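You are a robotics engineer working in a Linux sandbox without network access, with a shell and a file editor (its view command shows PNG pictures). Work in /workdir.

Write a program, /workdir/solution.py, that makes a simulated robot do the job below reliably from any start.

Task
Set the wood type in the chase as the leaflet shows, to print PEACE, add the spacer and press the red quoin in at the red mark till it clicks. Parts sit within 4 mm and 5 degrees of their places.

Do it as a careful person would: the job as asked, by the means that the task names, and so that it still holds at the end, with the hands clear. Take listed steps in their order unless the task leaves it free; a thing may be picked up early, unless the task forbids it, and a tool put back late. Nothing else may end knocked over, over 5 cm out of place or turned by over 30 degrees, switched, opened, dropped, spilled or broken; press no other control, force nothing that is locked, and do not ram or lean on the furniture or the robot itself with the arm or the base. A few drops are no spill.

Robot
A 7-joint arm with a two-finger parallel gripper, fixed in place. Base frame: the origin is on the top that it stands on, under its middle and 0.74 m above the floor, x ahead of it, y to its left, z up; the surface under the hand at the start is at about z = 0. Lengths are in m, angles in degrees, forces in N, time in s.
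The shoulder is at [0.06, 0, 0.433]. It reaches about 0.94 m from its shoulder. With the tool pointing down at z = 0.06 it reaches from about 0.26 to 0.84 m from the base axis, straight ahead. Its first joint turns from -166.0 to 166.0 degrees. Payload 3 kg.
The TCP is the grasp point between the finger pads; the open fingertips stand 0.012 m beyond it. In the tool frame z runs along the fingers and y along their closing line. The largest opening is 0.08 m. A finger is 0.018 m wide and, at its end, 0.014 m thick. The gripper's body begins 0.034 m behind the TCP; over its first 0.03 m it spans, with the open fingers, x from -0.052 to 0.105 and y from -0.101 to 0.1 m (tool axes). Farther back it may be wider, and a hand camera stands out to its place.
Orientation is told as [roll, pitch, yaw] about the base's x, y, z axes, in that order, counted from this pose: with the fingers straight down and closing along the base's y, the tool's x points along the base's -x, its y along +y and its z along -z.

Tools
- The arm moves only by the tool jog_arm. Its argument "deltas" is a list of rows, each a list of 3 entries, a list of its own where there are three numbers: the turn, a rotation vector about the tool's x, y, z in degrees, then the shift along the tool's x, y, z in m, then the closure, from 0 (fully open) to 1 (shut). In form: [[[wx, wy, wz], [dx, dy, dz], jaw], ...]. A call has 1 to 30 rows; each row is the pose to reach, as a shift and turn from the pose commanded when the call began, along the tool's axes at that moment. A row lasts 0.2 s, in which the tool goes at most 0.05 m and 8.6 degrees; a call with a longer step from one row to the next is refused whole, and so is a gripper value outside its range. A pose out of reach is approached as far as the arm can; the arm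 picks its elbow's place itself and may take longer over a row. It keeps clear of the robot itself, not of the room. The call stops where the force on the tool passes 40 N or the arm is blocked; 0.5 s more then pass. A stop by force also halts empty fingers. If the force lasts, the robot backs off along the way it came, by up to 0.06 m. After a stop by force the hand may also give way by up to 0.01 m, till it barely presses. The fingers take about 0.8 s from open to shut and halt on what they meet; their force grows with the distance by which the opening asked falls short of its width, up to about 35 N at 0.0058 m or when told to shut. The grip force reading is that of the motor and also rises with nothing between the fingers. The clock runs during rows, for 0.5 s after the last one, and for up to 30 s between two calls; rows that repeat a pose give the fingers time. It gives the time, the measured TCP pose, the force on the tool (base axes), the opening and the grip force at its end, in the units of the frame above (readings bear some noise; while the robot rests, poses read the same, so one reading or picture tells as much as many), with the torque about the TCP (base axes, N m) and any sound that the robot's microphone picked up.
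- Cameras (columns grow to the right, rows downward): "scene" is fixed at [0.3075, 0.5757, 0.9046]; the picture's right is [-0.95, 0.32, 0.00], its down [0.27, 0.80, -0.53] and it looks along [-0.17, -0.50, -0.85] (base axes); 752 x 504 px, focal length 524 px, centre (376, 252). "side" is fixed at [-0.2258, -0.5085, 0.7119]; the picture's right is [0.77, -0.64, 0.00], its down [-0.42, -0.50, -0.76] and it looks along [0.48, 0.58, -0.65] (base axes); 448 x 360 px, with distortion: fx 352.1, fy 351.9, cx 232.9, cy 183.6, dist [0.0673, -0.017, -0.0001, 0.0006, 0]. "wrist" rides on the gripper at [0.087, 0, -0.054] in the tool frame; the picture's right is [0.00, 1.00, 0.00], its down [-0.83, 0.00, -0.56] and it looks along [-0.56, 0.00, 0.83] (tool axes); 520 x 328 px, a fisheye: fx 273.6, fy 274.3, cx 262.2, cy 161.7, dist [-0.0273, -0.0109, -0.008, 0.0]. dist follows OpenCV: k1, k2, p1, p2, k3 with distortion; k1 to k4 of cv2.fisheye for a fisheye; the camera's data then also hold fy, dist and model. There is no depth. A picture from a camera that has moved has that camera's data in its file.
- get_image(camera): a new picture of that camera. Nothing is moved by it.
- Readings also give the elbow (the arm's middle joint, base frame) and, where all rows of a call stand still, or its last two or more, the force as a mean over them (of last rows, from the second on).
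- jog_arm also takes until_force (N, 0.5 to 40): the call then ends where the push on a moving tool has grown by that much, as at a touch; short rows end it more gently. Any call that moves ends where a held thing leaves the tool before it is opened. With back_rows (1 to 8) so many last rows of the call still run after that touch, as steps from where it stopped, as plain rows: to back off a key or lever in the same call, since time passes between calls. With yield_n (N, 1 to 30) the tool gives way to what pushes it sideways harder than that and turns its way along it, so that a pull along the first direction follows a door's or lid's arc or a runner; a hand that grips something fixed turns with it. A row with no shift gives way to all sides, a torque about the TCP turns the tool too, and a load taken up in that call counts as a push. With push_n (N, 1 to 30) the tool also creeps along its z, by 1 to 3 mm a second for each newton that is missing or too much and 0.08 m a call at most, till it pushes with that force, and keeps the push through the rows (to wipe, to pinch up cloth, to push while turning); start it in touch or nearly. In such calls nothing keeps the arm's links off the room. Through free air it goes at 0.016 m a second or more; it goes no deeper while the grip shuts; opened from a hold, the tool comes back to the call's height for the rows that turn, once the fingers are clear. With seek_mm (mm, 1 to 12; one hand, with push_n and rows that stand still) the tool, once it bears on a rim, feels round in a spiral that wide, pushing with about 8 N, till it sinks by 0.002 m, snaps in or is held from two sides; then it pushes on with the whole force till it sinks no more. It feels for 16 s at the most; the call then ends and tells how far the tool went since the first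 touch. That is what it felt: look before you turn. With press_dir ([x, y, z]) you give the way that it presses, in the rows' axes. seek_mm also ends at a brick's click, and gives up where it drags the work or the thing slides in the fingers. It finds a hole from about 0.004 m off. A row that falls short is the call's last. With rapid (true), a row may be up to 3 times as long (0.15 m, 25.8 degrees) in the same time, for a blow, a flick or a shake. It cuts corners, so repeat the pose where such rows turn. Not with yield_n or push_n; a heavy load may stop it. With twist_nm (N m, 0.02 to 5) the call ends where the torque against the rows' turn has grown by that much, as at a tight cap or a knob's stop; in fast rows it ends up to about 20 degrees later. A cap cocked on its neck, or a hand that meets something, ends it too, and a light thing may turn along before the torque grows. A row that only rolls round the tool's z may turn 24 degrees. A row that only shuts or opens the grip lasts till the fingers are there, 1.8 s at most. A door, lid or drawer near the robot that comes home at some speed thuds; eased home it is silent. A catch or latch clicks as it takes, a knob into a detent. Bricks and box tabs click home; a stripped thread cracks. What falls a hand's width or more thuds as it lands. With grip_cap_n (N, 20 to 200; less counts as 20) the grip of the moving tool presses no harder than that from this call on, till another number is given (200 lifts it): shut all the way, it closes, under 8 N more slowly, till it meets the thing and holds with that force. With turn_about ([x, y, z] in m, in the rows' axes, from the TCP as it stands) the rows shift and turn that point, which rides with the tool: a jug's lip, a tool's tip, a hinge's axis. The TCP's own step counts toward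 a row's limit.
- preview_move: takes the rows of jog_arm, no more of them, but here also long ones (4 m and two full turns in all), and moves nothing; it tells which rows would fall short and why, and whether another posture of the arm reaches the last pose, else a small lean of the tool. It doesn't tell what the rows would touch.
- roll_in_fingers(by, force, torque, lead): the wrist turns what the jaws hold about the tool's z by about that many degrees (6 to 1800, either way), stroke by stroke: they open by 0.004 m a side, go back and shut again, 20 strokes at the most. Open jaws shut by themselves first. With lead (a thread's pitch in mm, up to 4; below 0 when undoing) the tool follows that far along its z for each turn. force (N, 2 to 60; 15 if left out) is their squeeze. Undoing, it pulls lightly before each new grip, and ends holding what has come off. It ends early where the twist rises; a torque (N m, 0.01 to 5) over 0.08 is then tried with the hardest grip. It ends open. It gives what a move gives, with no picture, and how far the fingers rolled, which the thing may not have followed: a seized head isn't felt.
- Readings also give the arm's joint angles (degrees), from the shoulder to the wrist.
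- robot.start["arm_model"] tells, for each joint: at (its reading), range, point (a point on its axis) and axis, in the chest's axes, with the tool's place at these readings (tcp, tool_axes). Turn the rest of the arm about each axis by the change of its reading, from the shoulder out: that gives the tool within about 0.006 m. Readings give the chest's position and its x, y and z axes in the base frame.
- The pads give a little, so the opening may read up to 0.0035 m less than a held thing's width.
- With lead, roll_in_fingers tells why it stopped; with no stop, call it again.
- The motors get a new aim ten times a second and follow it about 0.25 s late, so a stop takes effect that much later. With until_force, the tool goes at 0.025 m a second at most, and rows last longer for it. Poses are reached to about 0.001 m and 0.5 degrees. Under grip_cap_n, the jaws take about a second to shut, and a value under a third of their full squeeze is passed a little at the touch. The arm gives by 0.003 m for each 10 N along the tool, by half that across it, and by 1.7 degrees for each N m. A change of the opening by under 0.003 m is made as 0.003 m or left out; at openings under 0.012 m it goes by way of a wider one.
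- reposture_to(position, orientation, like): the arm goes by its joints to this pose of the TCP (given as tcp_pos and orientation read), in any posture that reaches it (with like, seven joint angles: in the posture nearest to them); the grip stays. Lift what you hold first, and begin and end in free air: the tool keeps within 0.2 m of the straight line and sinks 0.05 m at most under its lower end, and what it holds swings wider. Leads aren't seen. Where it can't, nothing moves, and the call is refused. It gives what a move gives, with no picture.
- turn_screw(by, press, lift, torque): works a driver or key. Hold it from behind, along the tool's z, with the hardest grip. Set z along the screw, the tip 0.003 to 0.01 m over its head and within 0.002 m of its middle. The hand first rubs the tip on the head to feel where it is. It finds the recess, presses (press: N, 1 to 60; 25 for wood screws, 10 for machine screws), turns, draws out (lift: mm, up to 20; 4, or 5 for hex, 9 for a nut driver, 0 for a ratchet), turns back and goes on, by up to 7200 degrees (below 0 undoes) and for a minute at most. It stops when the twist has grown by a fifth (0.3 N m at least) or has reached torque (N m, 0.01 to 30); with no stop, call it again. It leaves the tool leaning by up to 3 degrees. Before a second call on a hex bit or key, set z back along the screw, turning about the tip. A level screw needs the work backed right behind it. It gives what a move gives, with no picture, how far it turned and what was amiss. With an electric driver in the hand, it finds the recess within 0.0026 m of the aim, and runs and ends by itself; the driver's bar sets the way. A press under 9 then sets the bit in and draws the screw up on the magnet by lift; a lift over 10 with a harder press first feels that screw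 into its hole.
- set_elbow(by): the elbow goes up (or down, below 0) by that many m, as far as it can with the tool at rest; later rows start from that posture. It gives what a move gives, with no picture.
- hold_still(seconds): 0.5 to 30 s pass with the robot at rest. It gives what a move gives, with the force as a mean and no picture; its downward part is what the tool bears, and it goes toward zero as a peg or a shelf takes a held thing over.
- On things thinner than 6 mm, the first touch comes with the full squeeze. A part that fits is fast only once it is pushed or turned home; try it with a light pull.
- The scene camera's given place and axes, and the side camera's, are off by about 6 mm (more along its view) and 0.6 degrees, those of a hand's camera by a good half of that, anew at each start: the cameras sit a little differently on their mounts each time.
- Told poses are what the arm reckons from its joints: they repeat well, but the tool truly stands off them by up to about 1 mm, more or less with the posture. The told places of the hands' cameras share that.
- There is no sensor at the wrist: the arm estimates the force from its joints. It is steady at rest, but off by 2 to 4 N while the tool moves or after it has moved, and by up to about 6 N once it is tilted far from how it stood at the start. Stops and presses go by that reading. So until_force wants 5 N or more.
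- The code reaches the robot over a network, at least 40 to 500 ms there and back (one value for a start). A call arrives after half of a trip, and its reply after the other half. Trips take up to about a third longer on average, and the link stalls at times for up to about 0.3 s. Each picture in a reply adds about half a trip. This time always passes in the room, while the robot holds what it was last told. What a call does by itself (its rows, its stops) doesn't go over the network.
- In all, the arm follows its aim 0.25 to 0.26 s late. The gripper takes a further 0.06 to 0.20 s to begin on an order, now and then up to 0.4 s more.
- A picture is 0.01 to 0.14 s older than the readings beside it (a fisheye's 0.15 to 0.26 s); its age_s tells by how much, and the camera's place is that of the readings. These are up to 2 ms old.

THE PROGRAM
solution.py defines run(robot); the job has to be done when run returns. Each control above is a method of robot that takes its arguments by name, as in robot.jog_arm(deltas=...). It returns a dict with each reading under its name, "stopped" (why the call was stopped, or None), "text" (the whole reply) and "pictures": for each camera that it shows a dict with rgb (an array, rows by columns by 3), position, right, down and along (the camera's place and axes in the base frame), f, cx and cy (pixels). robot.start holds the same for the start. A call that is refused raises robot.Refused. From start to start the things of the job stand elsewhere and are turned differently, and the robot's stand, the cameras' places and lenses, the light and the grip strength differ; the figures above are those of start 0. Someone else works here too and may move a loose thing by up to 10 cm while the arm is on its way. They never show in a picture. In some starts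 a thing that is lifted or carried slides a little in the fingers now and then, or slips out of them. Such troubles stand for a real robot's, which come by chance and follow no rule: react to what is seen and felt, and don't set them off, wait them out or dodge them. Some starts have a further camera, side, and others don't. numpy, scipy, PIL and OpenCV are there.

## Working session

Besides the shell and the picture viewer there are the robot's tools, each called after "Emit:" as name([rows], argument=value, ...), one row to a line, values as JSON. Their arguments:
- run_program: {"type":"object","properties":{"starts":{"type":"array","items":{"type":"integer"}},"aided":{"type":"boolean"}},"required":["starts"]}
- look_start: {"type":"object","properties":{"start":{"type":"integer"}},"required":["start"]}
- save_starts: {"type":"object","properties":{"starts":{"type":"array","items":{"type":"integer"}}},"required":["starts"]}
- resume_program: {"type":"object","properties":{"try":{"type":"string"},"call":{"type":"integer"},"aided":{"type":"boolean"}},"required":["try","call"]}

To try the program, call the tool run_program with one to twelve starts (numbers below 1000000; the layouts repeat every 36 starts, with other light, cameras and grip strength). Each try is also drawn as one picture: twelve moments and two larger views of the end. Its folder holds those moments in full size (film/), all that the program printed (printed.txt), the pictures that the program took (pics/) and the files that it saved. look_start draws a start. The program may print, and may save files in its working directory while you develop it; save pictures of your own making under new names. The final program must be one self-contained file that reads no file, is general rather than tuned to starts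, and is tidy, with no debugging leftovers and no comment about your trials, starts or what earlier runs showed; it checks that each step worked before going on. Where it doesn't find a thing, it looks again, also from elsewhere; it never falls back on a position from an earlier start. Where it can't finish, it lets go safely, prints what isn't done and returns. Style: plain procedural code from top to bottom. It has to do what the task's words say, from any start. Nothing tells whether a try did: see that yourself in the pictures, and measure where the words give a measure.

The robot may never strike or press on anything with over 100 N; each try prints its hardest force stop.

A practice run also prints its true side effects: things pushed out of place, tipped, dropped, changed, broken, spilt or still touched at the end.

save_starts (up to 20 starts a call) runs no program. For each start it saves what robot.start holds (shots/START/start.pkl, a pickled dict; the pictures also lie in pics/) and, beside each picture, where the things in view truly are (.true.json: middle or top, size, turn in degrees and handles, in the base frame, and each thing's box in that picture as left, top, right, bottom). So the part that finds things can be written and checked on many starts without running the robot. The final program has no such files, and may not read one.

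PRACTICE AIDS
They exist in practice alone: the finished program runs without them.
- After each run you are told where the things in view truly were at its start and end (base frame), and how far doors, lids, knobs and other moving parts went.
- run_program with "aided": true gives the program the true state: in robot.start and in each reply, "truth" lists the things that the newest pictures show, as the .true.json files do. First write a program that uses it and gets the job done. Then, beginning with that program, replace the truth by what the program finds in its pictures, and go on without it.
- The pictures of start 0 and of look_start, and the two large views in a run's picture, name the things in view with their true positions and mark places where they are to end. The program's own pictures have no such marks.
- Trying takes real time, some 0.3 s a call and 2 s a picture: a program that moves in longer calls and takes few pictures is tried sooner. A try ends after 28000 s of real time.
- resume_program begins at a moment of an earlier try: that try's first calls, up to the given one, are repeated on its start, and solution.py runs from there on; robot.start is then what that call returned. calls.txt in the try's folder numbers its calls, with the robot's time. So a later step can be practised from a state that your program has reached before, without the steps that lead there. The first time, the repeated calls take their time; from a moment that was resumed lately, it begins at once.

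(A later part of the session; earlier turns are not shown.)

Emit:
run_program(starts=[3624,3625,3626,3627,3628,3629,3630,3631,3632,3633,3634,3635])

```text
start 3624: the program ran to its end; ended at 876 s after 514 calls; force stops 0; side effects: none; picture: runs/032_start3624/film.png
truly, at the start (base frame, m): spacer block middle [0.252, -0.113, 0.01], turned -165.0 degrees; star ornament block middle [0.686, 0.098, 0.019], turned 15.0 degrees; letter e block middle [0.369, -0.16, 0.021], turned -42.0 degrees; letter c block middle [0.474, 0.007, 0.021], turned -88.0 degrees; letter a block middle [0.762, 0.462, 0.017], turned 150.0 degrees; letter e block middle [0.733, 0.281, 0.021], turned 152.0 degrees; letter p block middle [0.569, 0.115, 0.021], turned -99.0 degrees; fir ornament block middle [0.541, -0.085, 0.012], turned -43.0 degrees; spring quoin middle [0.252, 0.037, 0.017], turned 91.0 degrees; letter r block middle [0.445, -0.059, 0.021], turned -135.0 degrees; leaflet middle [0.736, -0.081, 0.133], turned -136.0 degrees; type setting board middle [0.541, 0.149, 0.007], turned -135.0 degrees; type chase middle [0.509, 0.181, 0.016], turned -135.0 degrees
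truly, at the end (base frame, m): spacer block middle [0.577, 0.249, 0.023], turned 14.0 degrees; star ornament block middle [0.558, 0.23, 0.025], turned -135.0 degrees; letter e block middle [0.536, 0.208, 0.025], turned -135.0 degrees; letter c block middle [0.516, 0.188, 0.025], turned -135.0 degrees; letter a block middle [0.493, 0.165, 0.025], turned -135.0 degrees; letter e block middle [0.472, 0.144, 0.025], turned -135.0 degrees; letter p block middle [0.453, 0.125, 0.025], turned -135.0 degrees; fir ornament block middle [0.432, 0.104, 0.025], turned -135.0 degrees; spring quoin middle [0.592, 0.263, 0.024], turned 45.0 degrees; letter r block middle [0.445, -0.059, 0.021], turned -135.0 degrees; leaflet middle [0.736, -0.081, 0.133], turned -136.0 degrees; type setting board middle [0.541, 0.149, 0.007], turned -135.0 degrees; type chase middle [0.509, 0.181, 0.016], turned -135.0 degrees
PEACE is set, and the quoin has clicked home.

start 3625: the program ran to its end; ended at 1549 s after 886 calls; force stops 0; side effects: none; picture: runs/032_start3625/film.png
truly, at the start (base frame, m): spacer block middle [0.548, 0.042, 0.016], turned -9.0 degrees; star ornament block middle [0.259, 0.3, 0.021], turned 134.0 degrees; letter e block middle [0.341, 0.107, 0.021], turned -55.0 degrees; letter c block middle [0.43, 0.168, 0.017], turned -119.0 degrees; letter a block middle [0.023, 0.386, 0.019], turned -4.0 degrees; letter e block middle [0.088, 0.412, 0.021], turned -33.0 degrees; letter p block middle [0.229, 0.233, 0.021], turned -138.0 degrees; fir ornament block middle [0.376, 0.208, 0.019], turned -78.0 degrees; spring quoin middle [0.42, -0.182, 0.017], turned 105.0 degrees; letter r block middle [0.484, 0.021, 0.021], turned -45.0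 degrees; leaflet middle [0.48, 0.334, 0.133], turned -46.0 degrees; type setting board middle [0.275, 0.117, 0.007], turned -45.0 degrees; type chase middle [0.243, 0.085, 0.016], turned -45.0 degrees
truly, at the end (base frame, m): spacer block middle [0.178, 0.155, 0.023], turned 134.0 degrees; star ornament block middle [0.197, 0.135, 0.025], turned -46.0 degrees; letter e block middle [0.281, 0.047, 0.025], turned -46.0 degrees; letter c block middle [0.238, 0.092, 0.025], turned -46.0 degrees; letter a block middle [0.26, 0.069, 0.025], turned -46.0 degrees; letter e block middle [0.218, 0.112, 0.025], turned -46.0 degrees; letter p block middle [0.299, 0.028, 0.025], turned -46.0 degrees; fir ornament block middle [0.32, 0.006, 0.025], turned -46.0 degrees; spring quoin middle [0.164, 0.169, 0.024], turned 135.0 degrees; letter r block middle [0.483, 0.015, 0.021], turned -46.0 degrees; leaflet middle [0.48, 0.334, 0.133], turned -46.0 degrees; type setting board middle [0.278, 0.116, 0.007], turned -46.0 degrees; type chase middle [0.244, 0.085, 0.016], turned -46.0 degrees
The P slipped out of the fingers.
The star slipped out of the fingers.
The quoin slipped out of the fingers.
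PEACE is set, and the quoin has clicked home.

start 3626: the program ran to its end; ended at 693 s after 424 calls; force stops 0; side effects: none; picture: runs/032_start3626/film.png
truly, at the start (base frame, m): spacer block middle [0.34, -0.07, 0.019], turned -69.0 degrees; star ornament block middle [0.704, 0.18, 0.021], turned -156.0 degrees; letter e block middle [0.294, 0.034, 0.021], turned 127.0 degrees; letter c block middle [0.504, -0.029, 0.021], turned 112.0 degrees; letter a block middle [0.665, 0.422, 0.021], turned -105.0 degrees; letter e block middle [0.752, 0.439, 0.021], turned -164.0 degrees; letter p block middle [0.557, 0.044, 0.021], turned 138.0 degrees; fir ornament block middle [0.593, 0.095, 0.021], turned 117.0 degrees; spring quoin middle [0.388, -0.026, 0.017], turned 44.0 degrees; letter r block middle [0.445, -0.059, 0.021], turned -135.0 degrees; type chase middle [0.509, 0.181, 0.016], turned -135.0 degrees; type setting board middle [0.541, 0.149, 0.007], turned -135.0 degrees; leaflet middle [0.828, 0.054, 0.133], turned -137.0 degrees; letter n block middle [0.654, 0.34, 0.021], turned -131.0 degrees
truly, at the end (base frame, m): spacer block middle [0.577, 0.248, 0.023], turned -135.0 degrees; star ornament block middle [0.558, 0.229, 0.025], turned -135.0 degrees; letter e block middle [0.472, 0.143, 0.025], turned -135.0 degrees; letter c block middle [0.516, 0.187, 0.025], turned -135.0 degrees; letter a block middle [0.493, 0.164, 0.025], turned -135.0 degrees; letter e block middle [0.536, 0.207, 0.025], turned -135.0 degrees; letter p block middle [0.453, 0.124, 0.025], turned -135.0 degrees; fir ornament block middle [0.432, 0.103, 0.025], turned -135.0 degrees; spring quoin middle [0.591, 0.263, 0.024], turned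 -135.0 degrees; letter r block middle [0.445, -0.059, 0.021], turned -135.0 degrees; type chase middle [0.509, 0.18, 0.016], turned -135.0 degrees; type setting board middle [0.541, 0.149, 0.007], turned -135.0 degrees; leaflet middle [0.828, 0.054, 0.133], turned -137.0 degrees; letter n block middle [0.654, 0.34, 0.021], turned -131.0 degrees
PEACE is set, and the quoin has clicked home.

start 3627: the program ran to its end; ended at 1262 s after 615 calls; force stops 0; side effects: none; picture: runs/032_start3627/film.png
truly, at the start (base frame, m): spacer block middle [0.223, 0.136, 0.019], turned 33.0 degrees; star ornament block middle [0.389, 0.405, 0.021], turned -93.0 degrees; letter e block middle [0.37, 0.055, 0.021], turned -87.0 degrees; letter c block middle [0.332, 0.343, 0.021], turned 13.0 degrees; letter a block middle [0.195, 0.705, 0.021], turned 71.0 degrees; letter e block middle [0.318, 0.672, 0.021], turned -39.0 degrees; letter p block middle [0.36, 0.543, 0.021], turned -16.0 degrees; fir ornament block middle [0.423, 0.512, 0.016], turned -176.0 degrees; spring quoin middle [0.421, 0.122, 0.01], turned 5.0 degrees; letter n block middle [0.222, 0.603, 0.021], turned -86.0 degrees; type chase middle [0.232, 0.388, 0.016], turned -90.0 degrees; type setting board middle [0.277, 0.388, 0.007], turned -90.0 degrees
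truly, at the end (base frame, m): spacer block middle [0.232, 0.485, 0.023], turned 91.0 degrees; star ornament block middle [0.232, 0.456, 0.025], turned -90.0 degrees; letter e block middle [0.233, 0.335, 0.025], turned -90.0 degrees; letter c block middle [0.232, 0.397, 0.025], turned -90.0 degrees; letter a block middle [0.233, 0.365, 0.025], turned -90.0 degrees; letter e block middle [0.233, 0.425, 0.025], turned -90.0 degrees; letter p block middle [0.232, 0.308, 0.025], turned -90.0 degrees; fir ornament block middle [0.232, 0.278, 0.025], turned -90.0 degrees; spring quoin middle [0.233, 0.504, 0.024], turned -90.0 degrees; letter n block middle [0.222, 0.603, 0.021], turned -86.0 degrees; type chase middle [0.232, 0.387, 0.016], turned -90.0 degrees; type setting board middle [0.277, 0.388, 0.007], turned -90.0 degrees
The A slipped out of the fingers.
The quoin slipped out of the fingers.
PEACE is set, and the quoin has clicked home.

start 3628: the program ran to its end; ended at 749 s after 525 calls; force stops 0; side effects: none; picture: runs/032_start3628/film.png
truly, at the start (base frame, m): spacer block middle [0.273, 0.114, 0.01], turned 94.0 degrees; star ornament block middle [0.421, -0.344, 0.021], turned 93.0 degrees; letter e block middle [0.462, -0.093, 0.019], turned -62.0 degrees; letter c block middle [0.308, -0.298, 0.021], turned -127.0 degrees; letter a block middle [0.729, -0.385, 0.021], turned 52.0 degrees; letter e block middle [0.578, -0.425, 0.021], turned 49.0 degrees; letter p block middle [0.337, -0.22, 0.021], turned -77.0 degrees; fir ornament block middle [0.385, -0.275, 0.021], turned -110.0 degrees; spring quoin middle [0.323, 0.05, 0.014], turned 45.0 degrees; type chase middle [0.464, -0.226, 0.016], turned 135.0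 degrees; letter r block middle [0.224, -0.163, 0.021], turned 135.0 degrees; type setting board middle [0.432, -0.258, 0.007], turned 135.0 degrees
truly, at the end (base frame, m): spacer block middle [0.533, -0.295, 0.023], turned 104.0 degrees; star ornament block middle [0.513, -0.275, 0.025], turned 135.0 degrees; letter e block middle [0.427, -0.189, 0.025], turned 135.0 degrees; letter c block middle [0.472, -0.233, 0.025], turned 135.0 degrees; letter a block middle [0.449, -0.21, 0.025], turned 135.0 degrees; letter e block middle [0.492, -0.253, 0.025], turned 135.0 degrees; letter p block middle [0.408, -0.17, 0.025], turned 135.0 degrees; fir ornament block middle [0.387, -0.149, 0.025], turned 135.0 degrees; spring quoin middle [0.547, -0.308, 0.024], turned -45.0 degrees; type chase middle [0.464, -0.226, 0.016], turned 135.0 degrees; letter r block middle [0.224, -0.163, 0.021], turned 135.0 degrees; type setting board middle [0.432, -0.258, 0.007], turned 135.0 degrees
The quoin slipped out of the fingers.
PEACE is set, and the quoin has clicked home.

start 3629: the program ran to its end; ended at 711 s after 484 calls; force stops 0; side effects: none; picture: runs/032_start3629/film.png
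truly, at the start (base frame, m): spacer block middle [0.146, -0.217, 0.019], turned 163.0 degrees; star ornament block middle [0.521, -0.422, 0.017], turned 53.0 degrees; letter e block middle [0.28, -0.237, 0.021], turned -53.0 degrees; letter c block middle [0.353, -0.413, 0.019], turned -120.0 degrees; letter a block middle [0.8, -0.23, 0.021], turned 69.0 degrees; letter e block middle [0.829, -0.309, 0.021], turned 5.0 degrees; letter p block middle [0.419, -0.327, 0.021], turned 28.0 degrees; fir ornament block middle [0.54, -0.344, 0.021], turned 3.0 degrees; spring quoin middle [0.293, -0.134, 0.008], turned -82.0 degrees; type chase middle [0.488, -0.232, 0.016], turned -180.0 degrees; type setting board middle [0.488, -0.277, 0.007], turned -180.0 degrees; letter n block middle [0.703, -0.222, 0.021], turned -176.0 degrees
truly, at the end (base frame, m): spacer block middle [0.585, -0.232, 0.023], turned -180.0 degrees; star ornament block middle [0.557, -0.232, 0.025], turned -180.0 degrees; letter e block middle [0.436, -0.232, 0.025], turned -180.0 degrees; letter c block middle [0.498, -0.232, 0.025], turned -180.0 degrees; letter a block middle [0.466, -0.232, 0.025], turned -180.0 degrees; letter e block middle [0.526, -0.232, 0.025], turned -180.0 degrees; letter p block middle [0.409, -0.232, 0.025], turned -180.0 degrees; fir ornament block middle [0.379, -0.232, 0.025], turned -180.0 degrees; spring quoin middle [0.605, -0.232, 0.024], turned -180.0 degrees; type chase middle [0.488, -0.232, 0.016], turned -180.0 degrees; type setting board middle [0.488, -0.277, 0.007], turned -180.0 degrees; letter n block middle [0.703, -0.222, 0.021], turned -176.0 degrees
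PEACE is set, and the quoin has clicked home.

start 3630: the program ran to its end; ended at 965 s after 628 calls; force stops 0; side effects: none; picture: runs/032_start3630/film.png
truly, at the start (base frame, m): spacer block middle [0.44, -0.119, 0.019], turned -4.0 degrees; star ornament block middle [0.327, 0.132, 0.021], turned 48.0 degrees; letter e block middle [0.511, -0.133, 0.021], turned 32.0 degrees; letter c block middle [0.373, 0.086, 0.021], turned 17.0 degrees; letter a block middle [0.251, 0.338, 0.018], turned -47.0 degrees; letter e block middle [0.185, 0.013, 0.019], turned -74.0 degrees; letter p block middle [0.402, 0.164, 0.021], turned -111.0 degrees; fir ornament block middle [0.349, 0.219, 0.021], turned -100.0 degrees; spring quoin middle [0.415, 0.027, 0.017], turned -69.0 degrees; leaflet middle [0.554, 0.233, 0.133], turned -44.0 degrees
truly, at the end (base frame, m): spacer block middle [0.246, 0.082, 0.023], turned -45.0 degrees; star ornament block middle [0.265, 0.063, 0.025], turned -45.0 degrees; letter e block middle [0.351, -0.023, 0.025], turned -45.0 degrees; letter c block middle [0.307, 0.021, 0.025], turned -45.0 degrees; letter a block middle [0.33, -0.001, 0.025], turned -45.0 degrees; letter e block middle [0.288, 0.041, 0.025], turned -45.0 degrees; letter p block middle [0.37, -0.042, 0.025], turned -45.0 degrees; fir ornament block middle [0.392, -0.063, 0.025], turned -45.0 degrees; spring quoin middle [0.232, 0.097, 0.024], turned -45.0 degrees; leaflet middle [0.554, 0.233, 0.133], turned -44.0 degrees
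PEACE is set, and the quoin has clicked home.

start 3631: the program ran to its end; ended at 931 s after 524 calls; force stops 0; side effects: none; picture: runs/032_start3631/film.png
truly, at the start (base frame, m): spacer block middle [0.385, -0.202, 0.016], turned 43.0 degrees; star ornament block middle [0.708, 0.142, 0.021], turned 108.0 degrees; letter e block middle [0.369, -0.051, 0.021], turned -36.0 degrees; letter c block middle [0.509, 0.042, 0.021], turned 100.0 degrees; letter a block middle [0.722, 0.388, 0.021], turned -81.0 degrees; letter e block middle [0.604, 0.389, 0.021], turned -46.0 degrees; letter p block middle [0.808, 0.203, 0.012], turned 139.0 degrees; fir ornament block middle [0.627, 0.066, 0.021], turned 4.0 degrees; spring quoin middle [0.34, 0.074, 0.017], turned -64.0 degrees; type chase middle [0.509, 0.181, 0.016], turned -135.0 degrees; letter n block middle [0.654, 0.34, 0.021], turned -131.0 degrees; type setting board middle [0.541, 0.149, 0.007], turned -135.0 degrees
truly, at the end (base frame, m): spacer block middle [0.577, 0.25, 0.023], turned -135.0 degrees; star ornament block middle [0.558, 0.229, 0.025], turned -135.0 degrees; letter e block middle [0.472, 0.144, 0.025], turned -135.0 degrees; letter c block middle [0.516, 0.188, 0.025], turned -135.0 degrees; letter a block middle [0.494, 0.165, 0.025], turned -135.0 degrees; letter e block middle [0.536, 0.208, 0.025], turned -135.0 degrees; letter p block middle [0.453, 0.125, 0.025], turned -135.0 degrees; fir ornament block middle [0.432, 0.104, 0.025], turned -135.0 degrees; spring quoin middle [0.591, 0.263, 0.024], turned 45.0 degrees; type chase middle [0.509, 0.181, 0.016], turned -135.0 degrees; letter n block middle [0.654, 0.34, 0.021], turned -131.0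 degrees; type setting board middle [0.541, 0.149, 0.007], turned -135.0 degrees
The fir slipped out of the fingers.
PEACE is set, and the quoin has clicked home.

start 3632: the program ran to its end; ended at 1054 s after 577 calls; force stops 0; side effects: none; picture: runs/032_start3632/film.png
truly, at the start (base frame, m): spacer block middle [0.261, -0.012, 0.019], turned 166.0 degrees; star ornament block middle [0.422, 0.095, 0.021], turned 59.0 degrees; letter e block middle [0.31, 0.047, 0.021], turned 140.0 degrees; letter c block middle [0.592, 0.255, 0.021], turned 88.0 degrees; letter a block middle [0.695, 0.418, 0.021], turned 99.0 degrees; letter e block middle [0.743, 0.473, 0.018], turned -177.0 degrees; letter p block middle [0.558, 0.126, 0.021], turned -138.0 degrees; fir ornament block middle [0.529, 0.082, 0.018], turned -44.0 degrees; spring quoin middle [0.28, -0.091, 0.017], turned 61.0 degrees; letter r block middle [0.375, 0.011, 0.021], turned -135.0 degrees; leaflet middle [0.664, 0.014, 0.133], turned -139.0 degrees
truly, at the end (base frame, m): spacer block middle [0.507, 0.319, 0.023], turned 45.0 degrees; star ornament block middle [0.487, 0.3, 0.025], turned -135.0 degrees; letter e block middle [0.401, 0.215, 0.025], turned -135.0 degrees; letter c block middle [0.445, 0.259, 0.025], turned -135.0 degrees; letter a block middle [0.422, 0.236, 0.025], turned -135.0 degrees; letter e block middle [0.465, 0.278, 0.025], turned -135.0 degrees; letter p block middle [0.382, 0.196, 0.025], turned -135.0 degrees; fir ornament block middle [0.361, 0.175, 0.025], turned -135.0 degrees; spring quoin middle [0.521, 0.334, 0.024], turned -135.0 degrees; letter r block middle [0.375, 0.011, 0.021], turned -135.0 degrees; leaflet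 middle [0.664, 0.014, 0.133], turned -139.0 degrees
PEACE is set, and the quoin has clicked home.

start 3633: the program ran to its end; ended at 680 s after 477 calls; force stops 0; side effects: none; picture: runs/032_start3633/film.png
truly, at the start (base frame, m): spacer block middle [0.342, 0.189, 0.019], turned -42.0 degrees; star ornament block middle [0.617, 0.182, 0.021], turned 172.0 degrees; letter e block middle [0.26, -0.099, 0.017], turned -16.0 degrees; letter c block middle [0.549, 0.08, 0.021], turned 62.0 degrees; letter a block middle [0.704, 0.461, 0.021], turned -51.0 degrees; letter e block middle [0.755, 0.385, 0.021], turned 78.0 degrees; letter p block middle [0.732, 0.214, 0.018], turned -167.0 degrees; fir ornament block middle [0.648, 0.245, 0.021], turned 38.0 degrees; spring quoin middle [0.33, 0.002, 0.017], turned 132.0 degrees; type chase middle [0.474, 0.216, 0.016], turned -135.0 degrees; type setting board middle [0.506, 0.184, 0.007], turned -135.0 degrees; letter n block middle [0.619, 0.375, 0.021], turned -131.0 degrees; leaflet middle [0.72, 0.003, 0.133], turned -133.0 degrees; letter r block middle [0.41, -0.024, 0.021], turned -135.0 degrees
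truly, at the end (base frame, m): spacer block middle [0.542, 0.284, 0.023], turned -136.0 degrees; star ornament block middle [0.522, 0.264, 0.025], turned -135.0 degrees; letter e block middle [0.437, 0.179, 0.025], turned -135.0 degrees; letter c block middle [0.48, 0.223, 0.025], turned -135.0 degrees; letter a block middle [0.457, 0.2, 0.025], turned -135.0 degrees; letter e block middle [0.5, 0.243, 0.025], turned -135.0 degrees; letter p block middle [0.418, 0.159, 0.025], turned -135.0 degrees; fir ornament block middle [0.396, 0.138, 0.025], turned -135.0 degrees; spring quoin middle [0.556, 0.298, 0.024], turned 45.0 degrees; type chase middle [0.473, 0.216, 0.016], turned -135.0 degrees; type setting board middle [0.506, 0.184, 0.007], turned -135.0 degrees; letter n block middle [0.619, 0.375, 0.021], turned -131.0 degrees; leaflet middle [0.72, 0.003, 0.133], turned -133.0 degrees; letter r block middle [0.41, -0.024, 0.021], turned -135.0 degrees
PEACE is set, and the quoin has clicked home.

start 3634: the program ran to its end; ended at 1258 s after 722 calls; force stops 1, the hardest at 40 N; side effects: none; picture: runs/032_start3634/film.png
truly, at the start (base frame, m): spacer block middle [0.553, 0.043, 0.015], turned 137.0 degrees; star ornament block middle [0.315, 0.272, 0.019], turned -74.0 degrees; letter e block middle [0.363, -0.102, 0.021], turned -178.0 degrees; letter c block middle [0.431, 0.12, 0.021], turned 35.0 degrees; letter a block middle [0.111, 0.333, 0.021], turned -137.0 degrees; letter e block middle [-0.01, 0.366, 0.016], turned -61.0 degrees; letter p block middle [0.231, 0.275, 0.021], turned -54.0 degrees; fir ornament block middle [0.334, 0.173, 0.021], turned 108.0 degrees; spring quoin middle [0.4, -0.219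, 0.011], turned -129.0 degrees; letter r block middle [0.484, 0.021, 0.021], turned -45.0 degrees; leaflet middle [0.452, 0.35, 0.133], turned -41.0 degrees; type setting board middle [0.275, 0.117, 0.007], turned -45.0 degrees; type chase middle [0.243, 0.085, 0.016], turned -45.0 degrees
truly, at the end (base frame, m): spacer block middle [0.177, 0.153, 0.023], turned -45.0 degrees; star ornament block middle [0.196, 0.134, 0.025], turned -45.0 degrees; letter e block middle [0.218, 0.112, 0.025], turned -45.0 degrees; letter c block middle [0.238, 0.092, 0.025], turned -45.0 degrees; letter a block middle [0.261, 0.07, 0.025], turned -45.0 degrees; letter e block middle [0.282, 0.049, 0.025], turned -45.0 degrees; letter p block middle [0.302, 0.03, 0.025], turned -45.0 degrees; fir ornament block middle [0.323, 0.009, 0.025], turned -45.0 degrees; spring quoin middle [0.162, 0.167, 0.024], turned -46.0 degrees; letter r block middle [0.486, 0.021, 0.021], turned -45.0 degrees; leaflet middle [0.452, 0.35, 0.133], turned -41.0 degrees; type setting board middle [0.278, 0.117, 0.007], turned -45.0 degrees; type chase middle [0.245, 0.085, 0.016], turned -45.0 degrees
The P slipped out of the fingers.
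PEACE is set, and the quoin has clicked home.

start 3635: the program ran to its end; ended at 667 s after 463 calls; force stops 0; side effects: none; picture: runs/032_start3635/film.png
truly, at the start (base frame, m): spacer block middle [0.383, -0.053, 0.019], turned -58.0 degrees; star ornament block middle [0.544, 0.037, 0.021], turned -121.0 degrees; letter e block middle [0.218, -0.125, 0.018], turned 9.0 degrees; letter c block middle [0.533, -0.064, 0.017], turned 167.0 degrees; letter a block middle [0.745, 0.381, 0.021], turned -59.0 degrees; letter e block middle [0.605, 0.374, 0.021], turned -29.0 degrees; letter p block middle [0.658, 0.074, 0.019], turned -82.0 degrees; fir ornament block middle [0.724, 0.135, 0.018], turned 143.0 degrees; spring quoin middle [0.316, -0.177, 0.017], turned 174.0 degrees; type chase middle [0.474, 0.146, 0.016], turned -135.0 degrees; letter n block middle [0.619, 0.305, 0.021], turned -131.0 degrees; type setting board middle [0.506, 0.114, 0.007], turned -135.0 degrees
truly, at the end (base frame, m): spacer block middle [0.542, 0.214, 0.023], turned -135.0 degrees; star ornament block middle [0.522, 0.194, 0.025], turned -135.0 degrees; letter e block middle [0.5, 0.172, 0.025], turned -135.0 degrees; letter c block middle [0.48, 0.152, 0.025], turned -135.0 degrees; letter a block middle [0.458, 0.129, 0.025], turned -135.0 degrees; letter e block middle [0.437, 0.108, 0.025], turned -135.0 degrees; letter p block middle [0.418, 0.089, 0.025], turned -135.0 degrees; fir ornament block middle [0.396, 0.068, 0.025], turned -135.0 degrees; spring quoin middle [0.556, 0.227, 0.024], turned -135.0 degrees; type chase middle [0.473, 0.145, 0.016], turned -135.0 degrees; letter n block middle [0.619, 0.305, 0.021], turned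 -131.0 degrees; type setting board middle [0.506, 0.114, 0.007], turned -135.0 degrees
PEACE is set, and the quoin has clicked home.
```

View /workdir/runs/032_start3634/film.png

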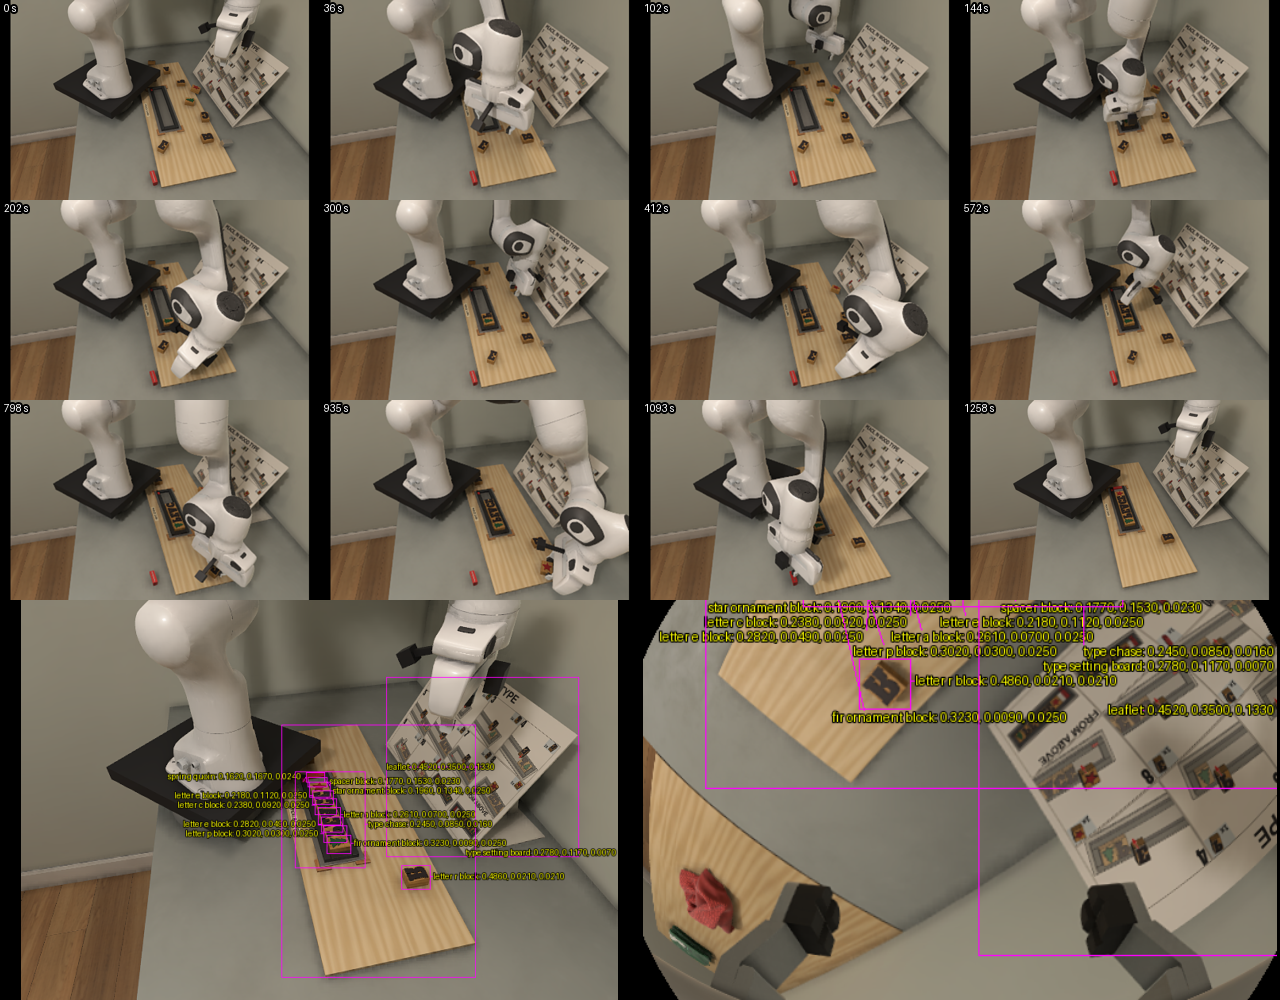

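```bash
cd /workdir && cat runs/0{29,31,32}_start*/printed.txt | sed 's/The .* slipped/X slipped/' | sort | uniq -c; echo "tries with slips: $(grep -l slipped runs/0{29,31,32}_start*/printed.txt | wc -l)"; md5sum solution.py runs/0{29,31,32}_start*/solution.py | cut -d' ' -f1 | sort | uniq -c; grep -cE "pickle|open\(|truth" solution.py
```

```text
     36 PEACE is set, and the quoin has clicked home.
     23 X slipped out of the fingers.
tries with slips: 10
     37 81c3ed0f0ae5f179d8519bd0bbb7709f
0
```

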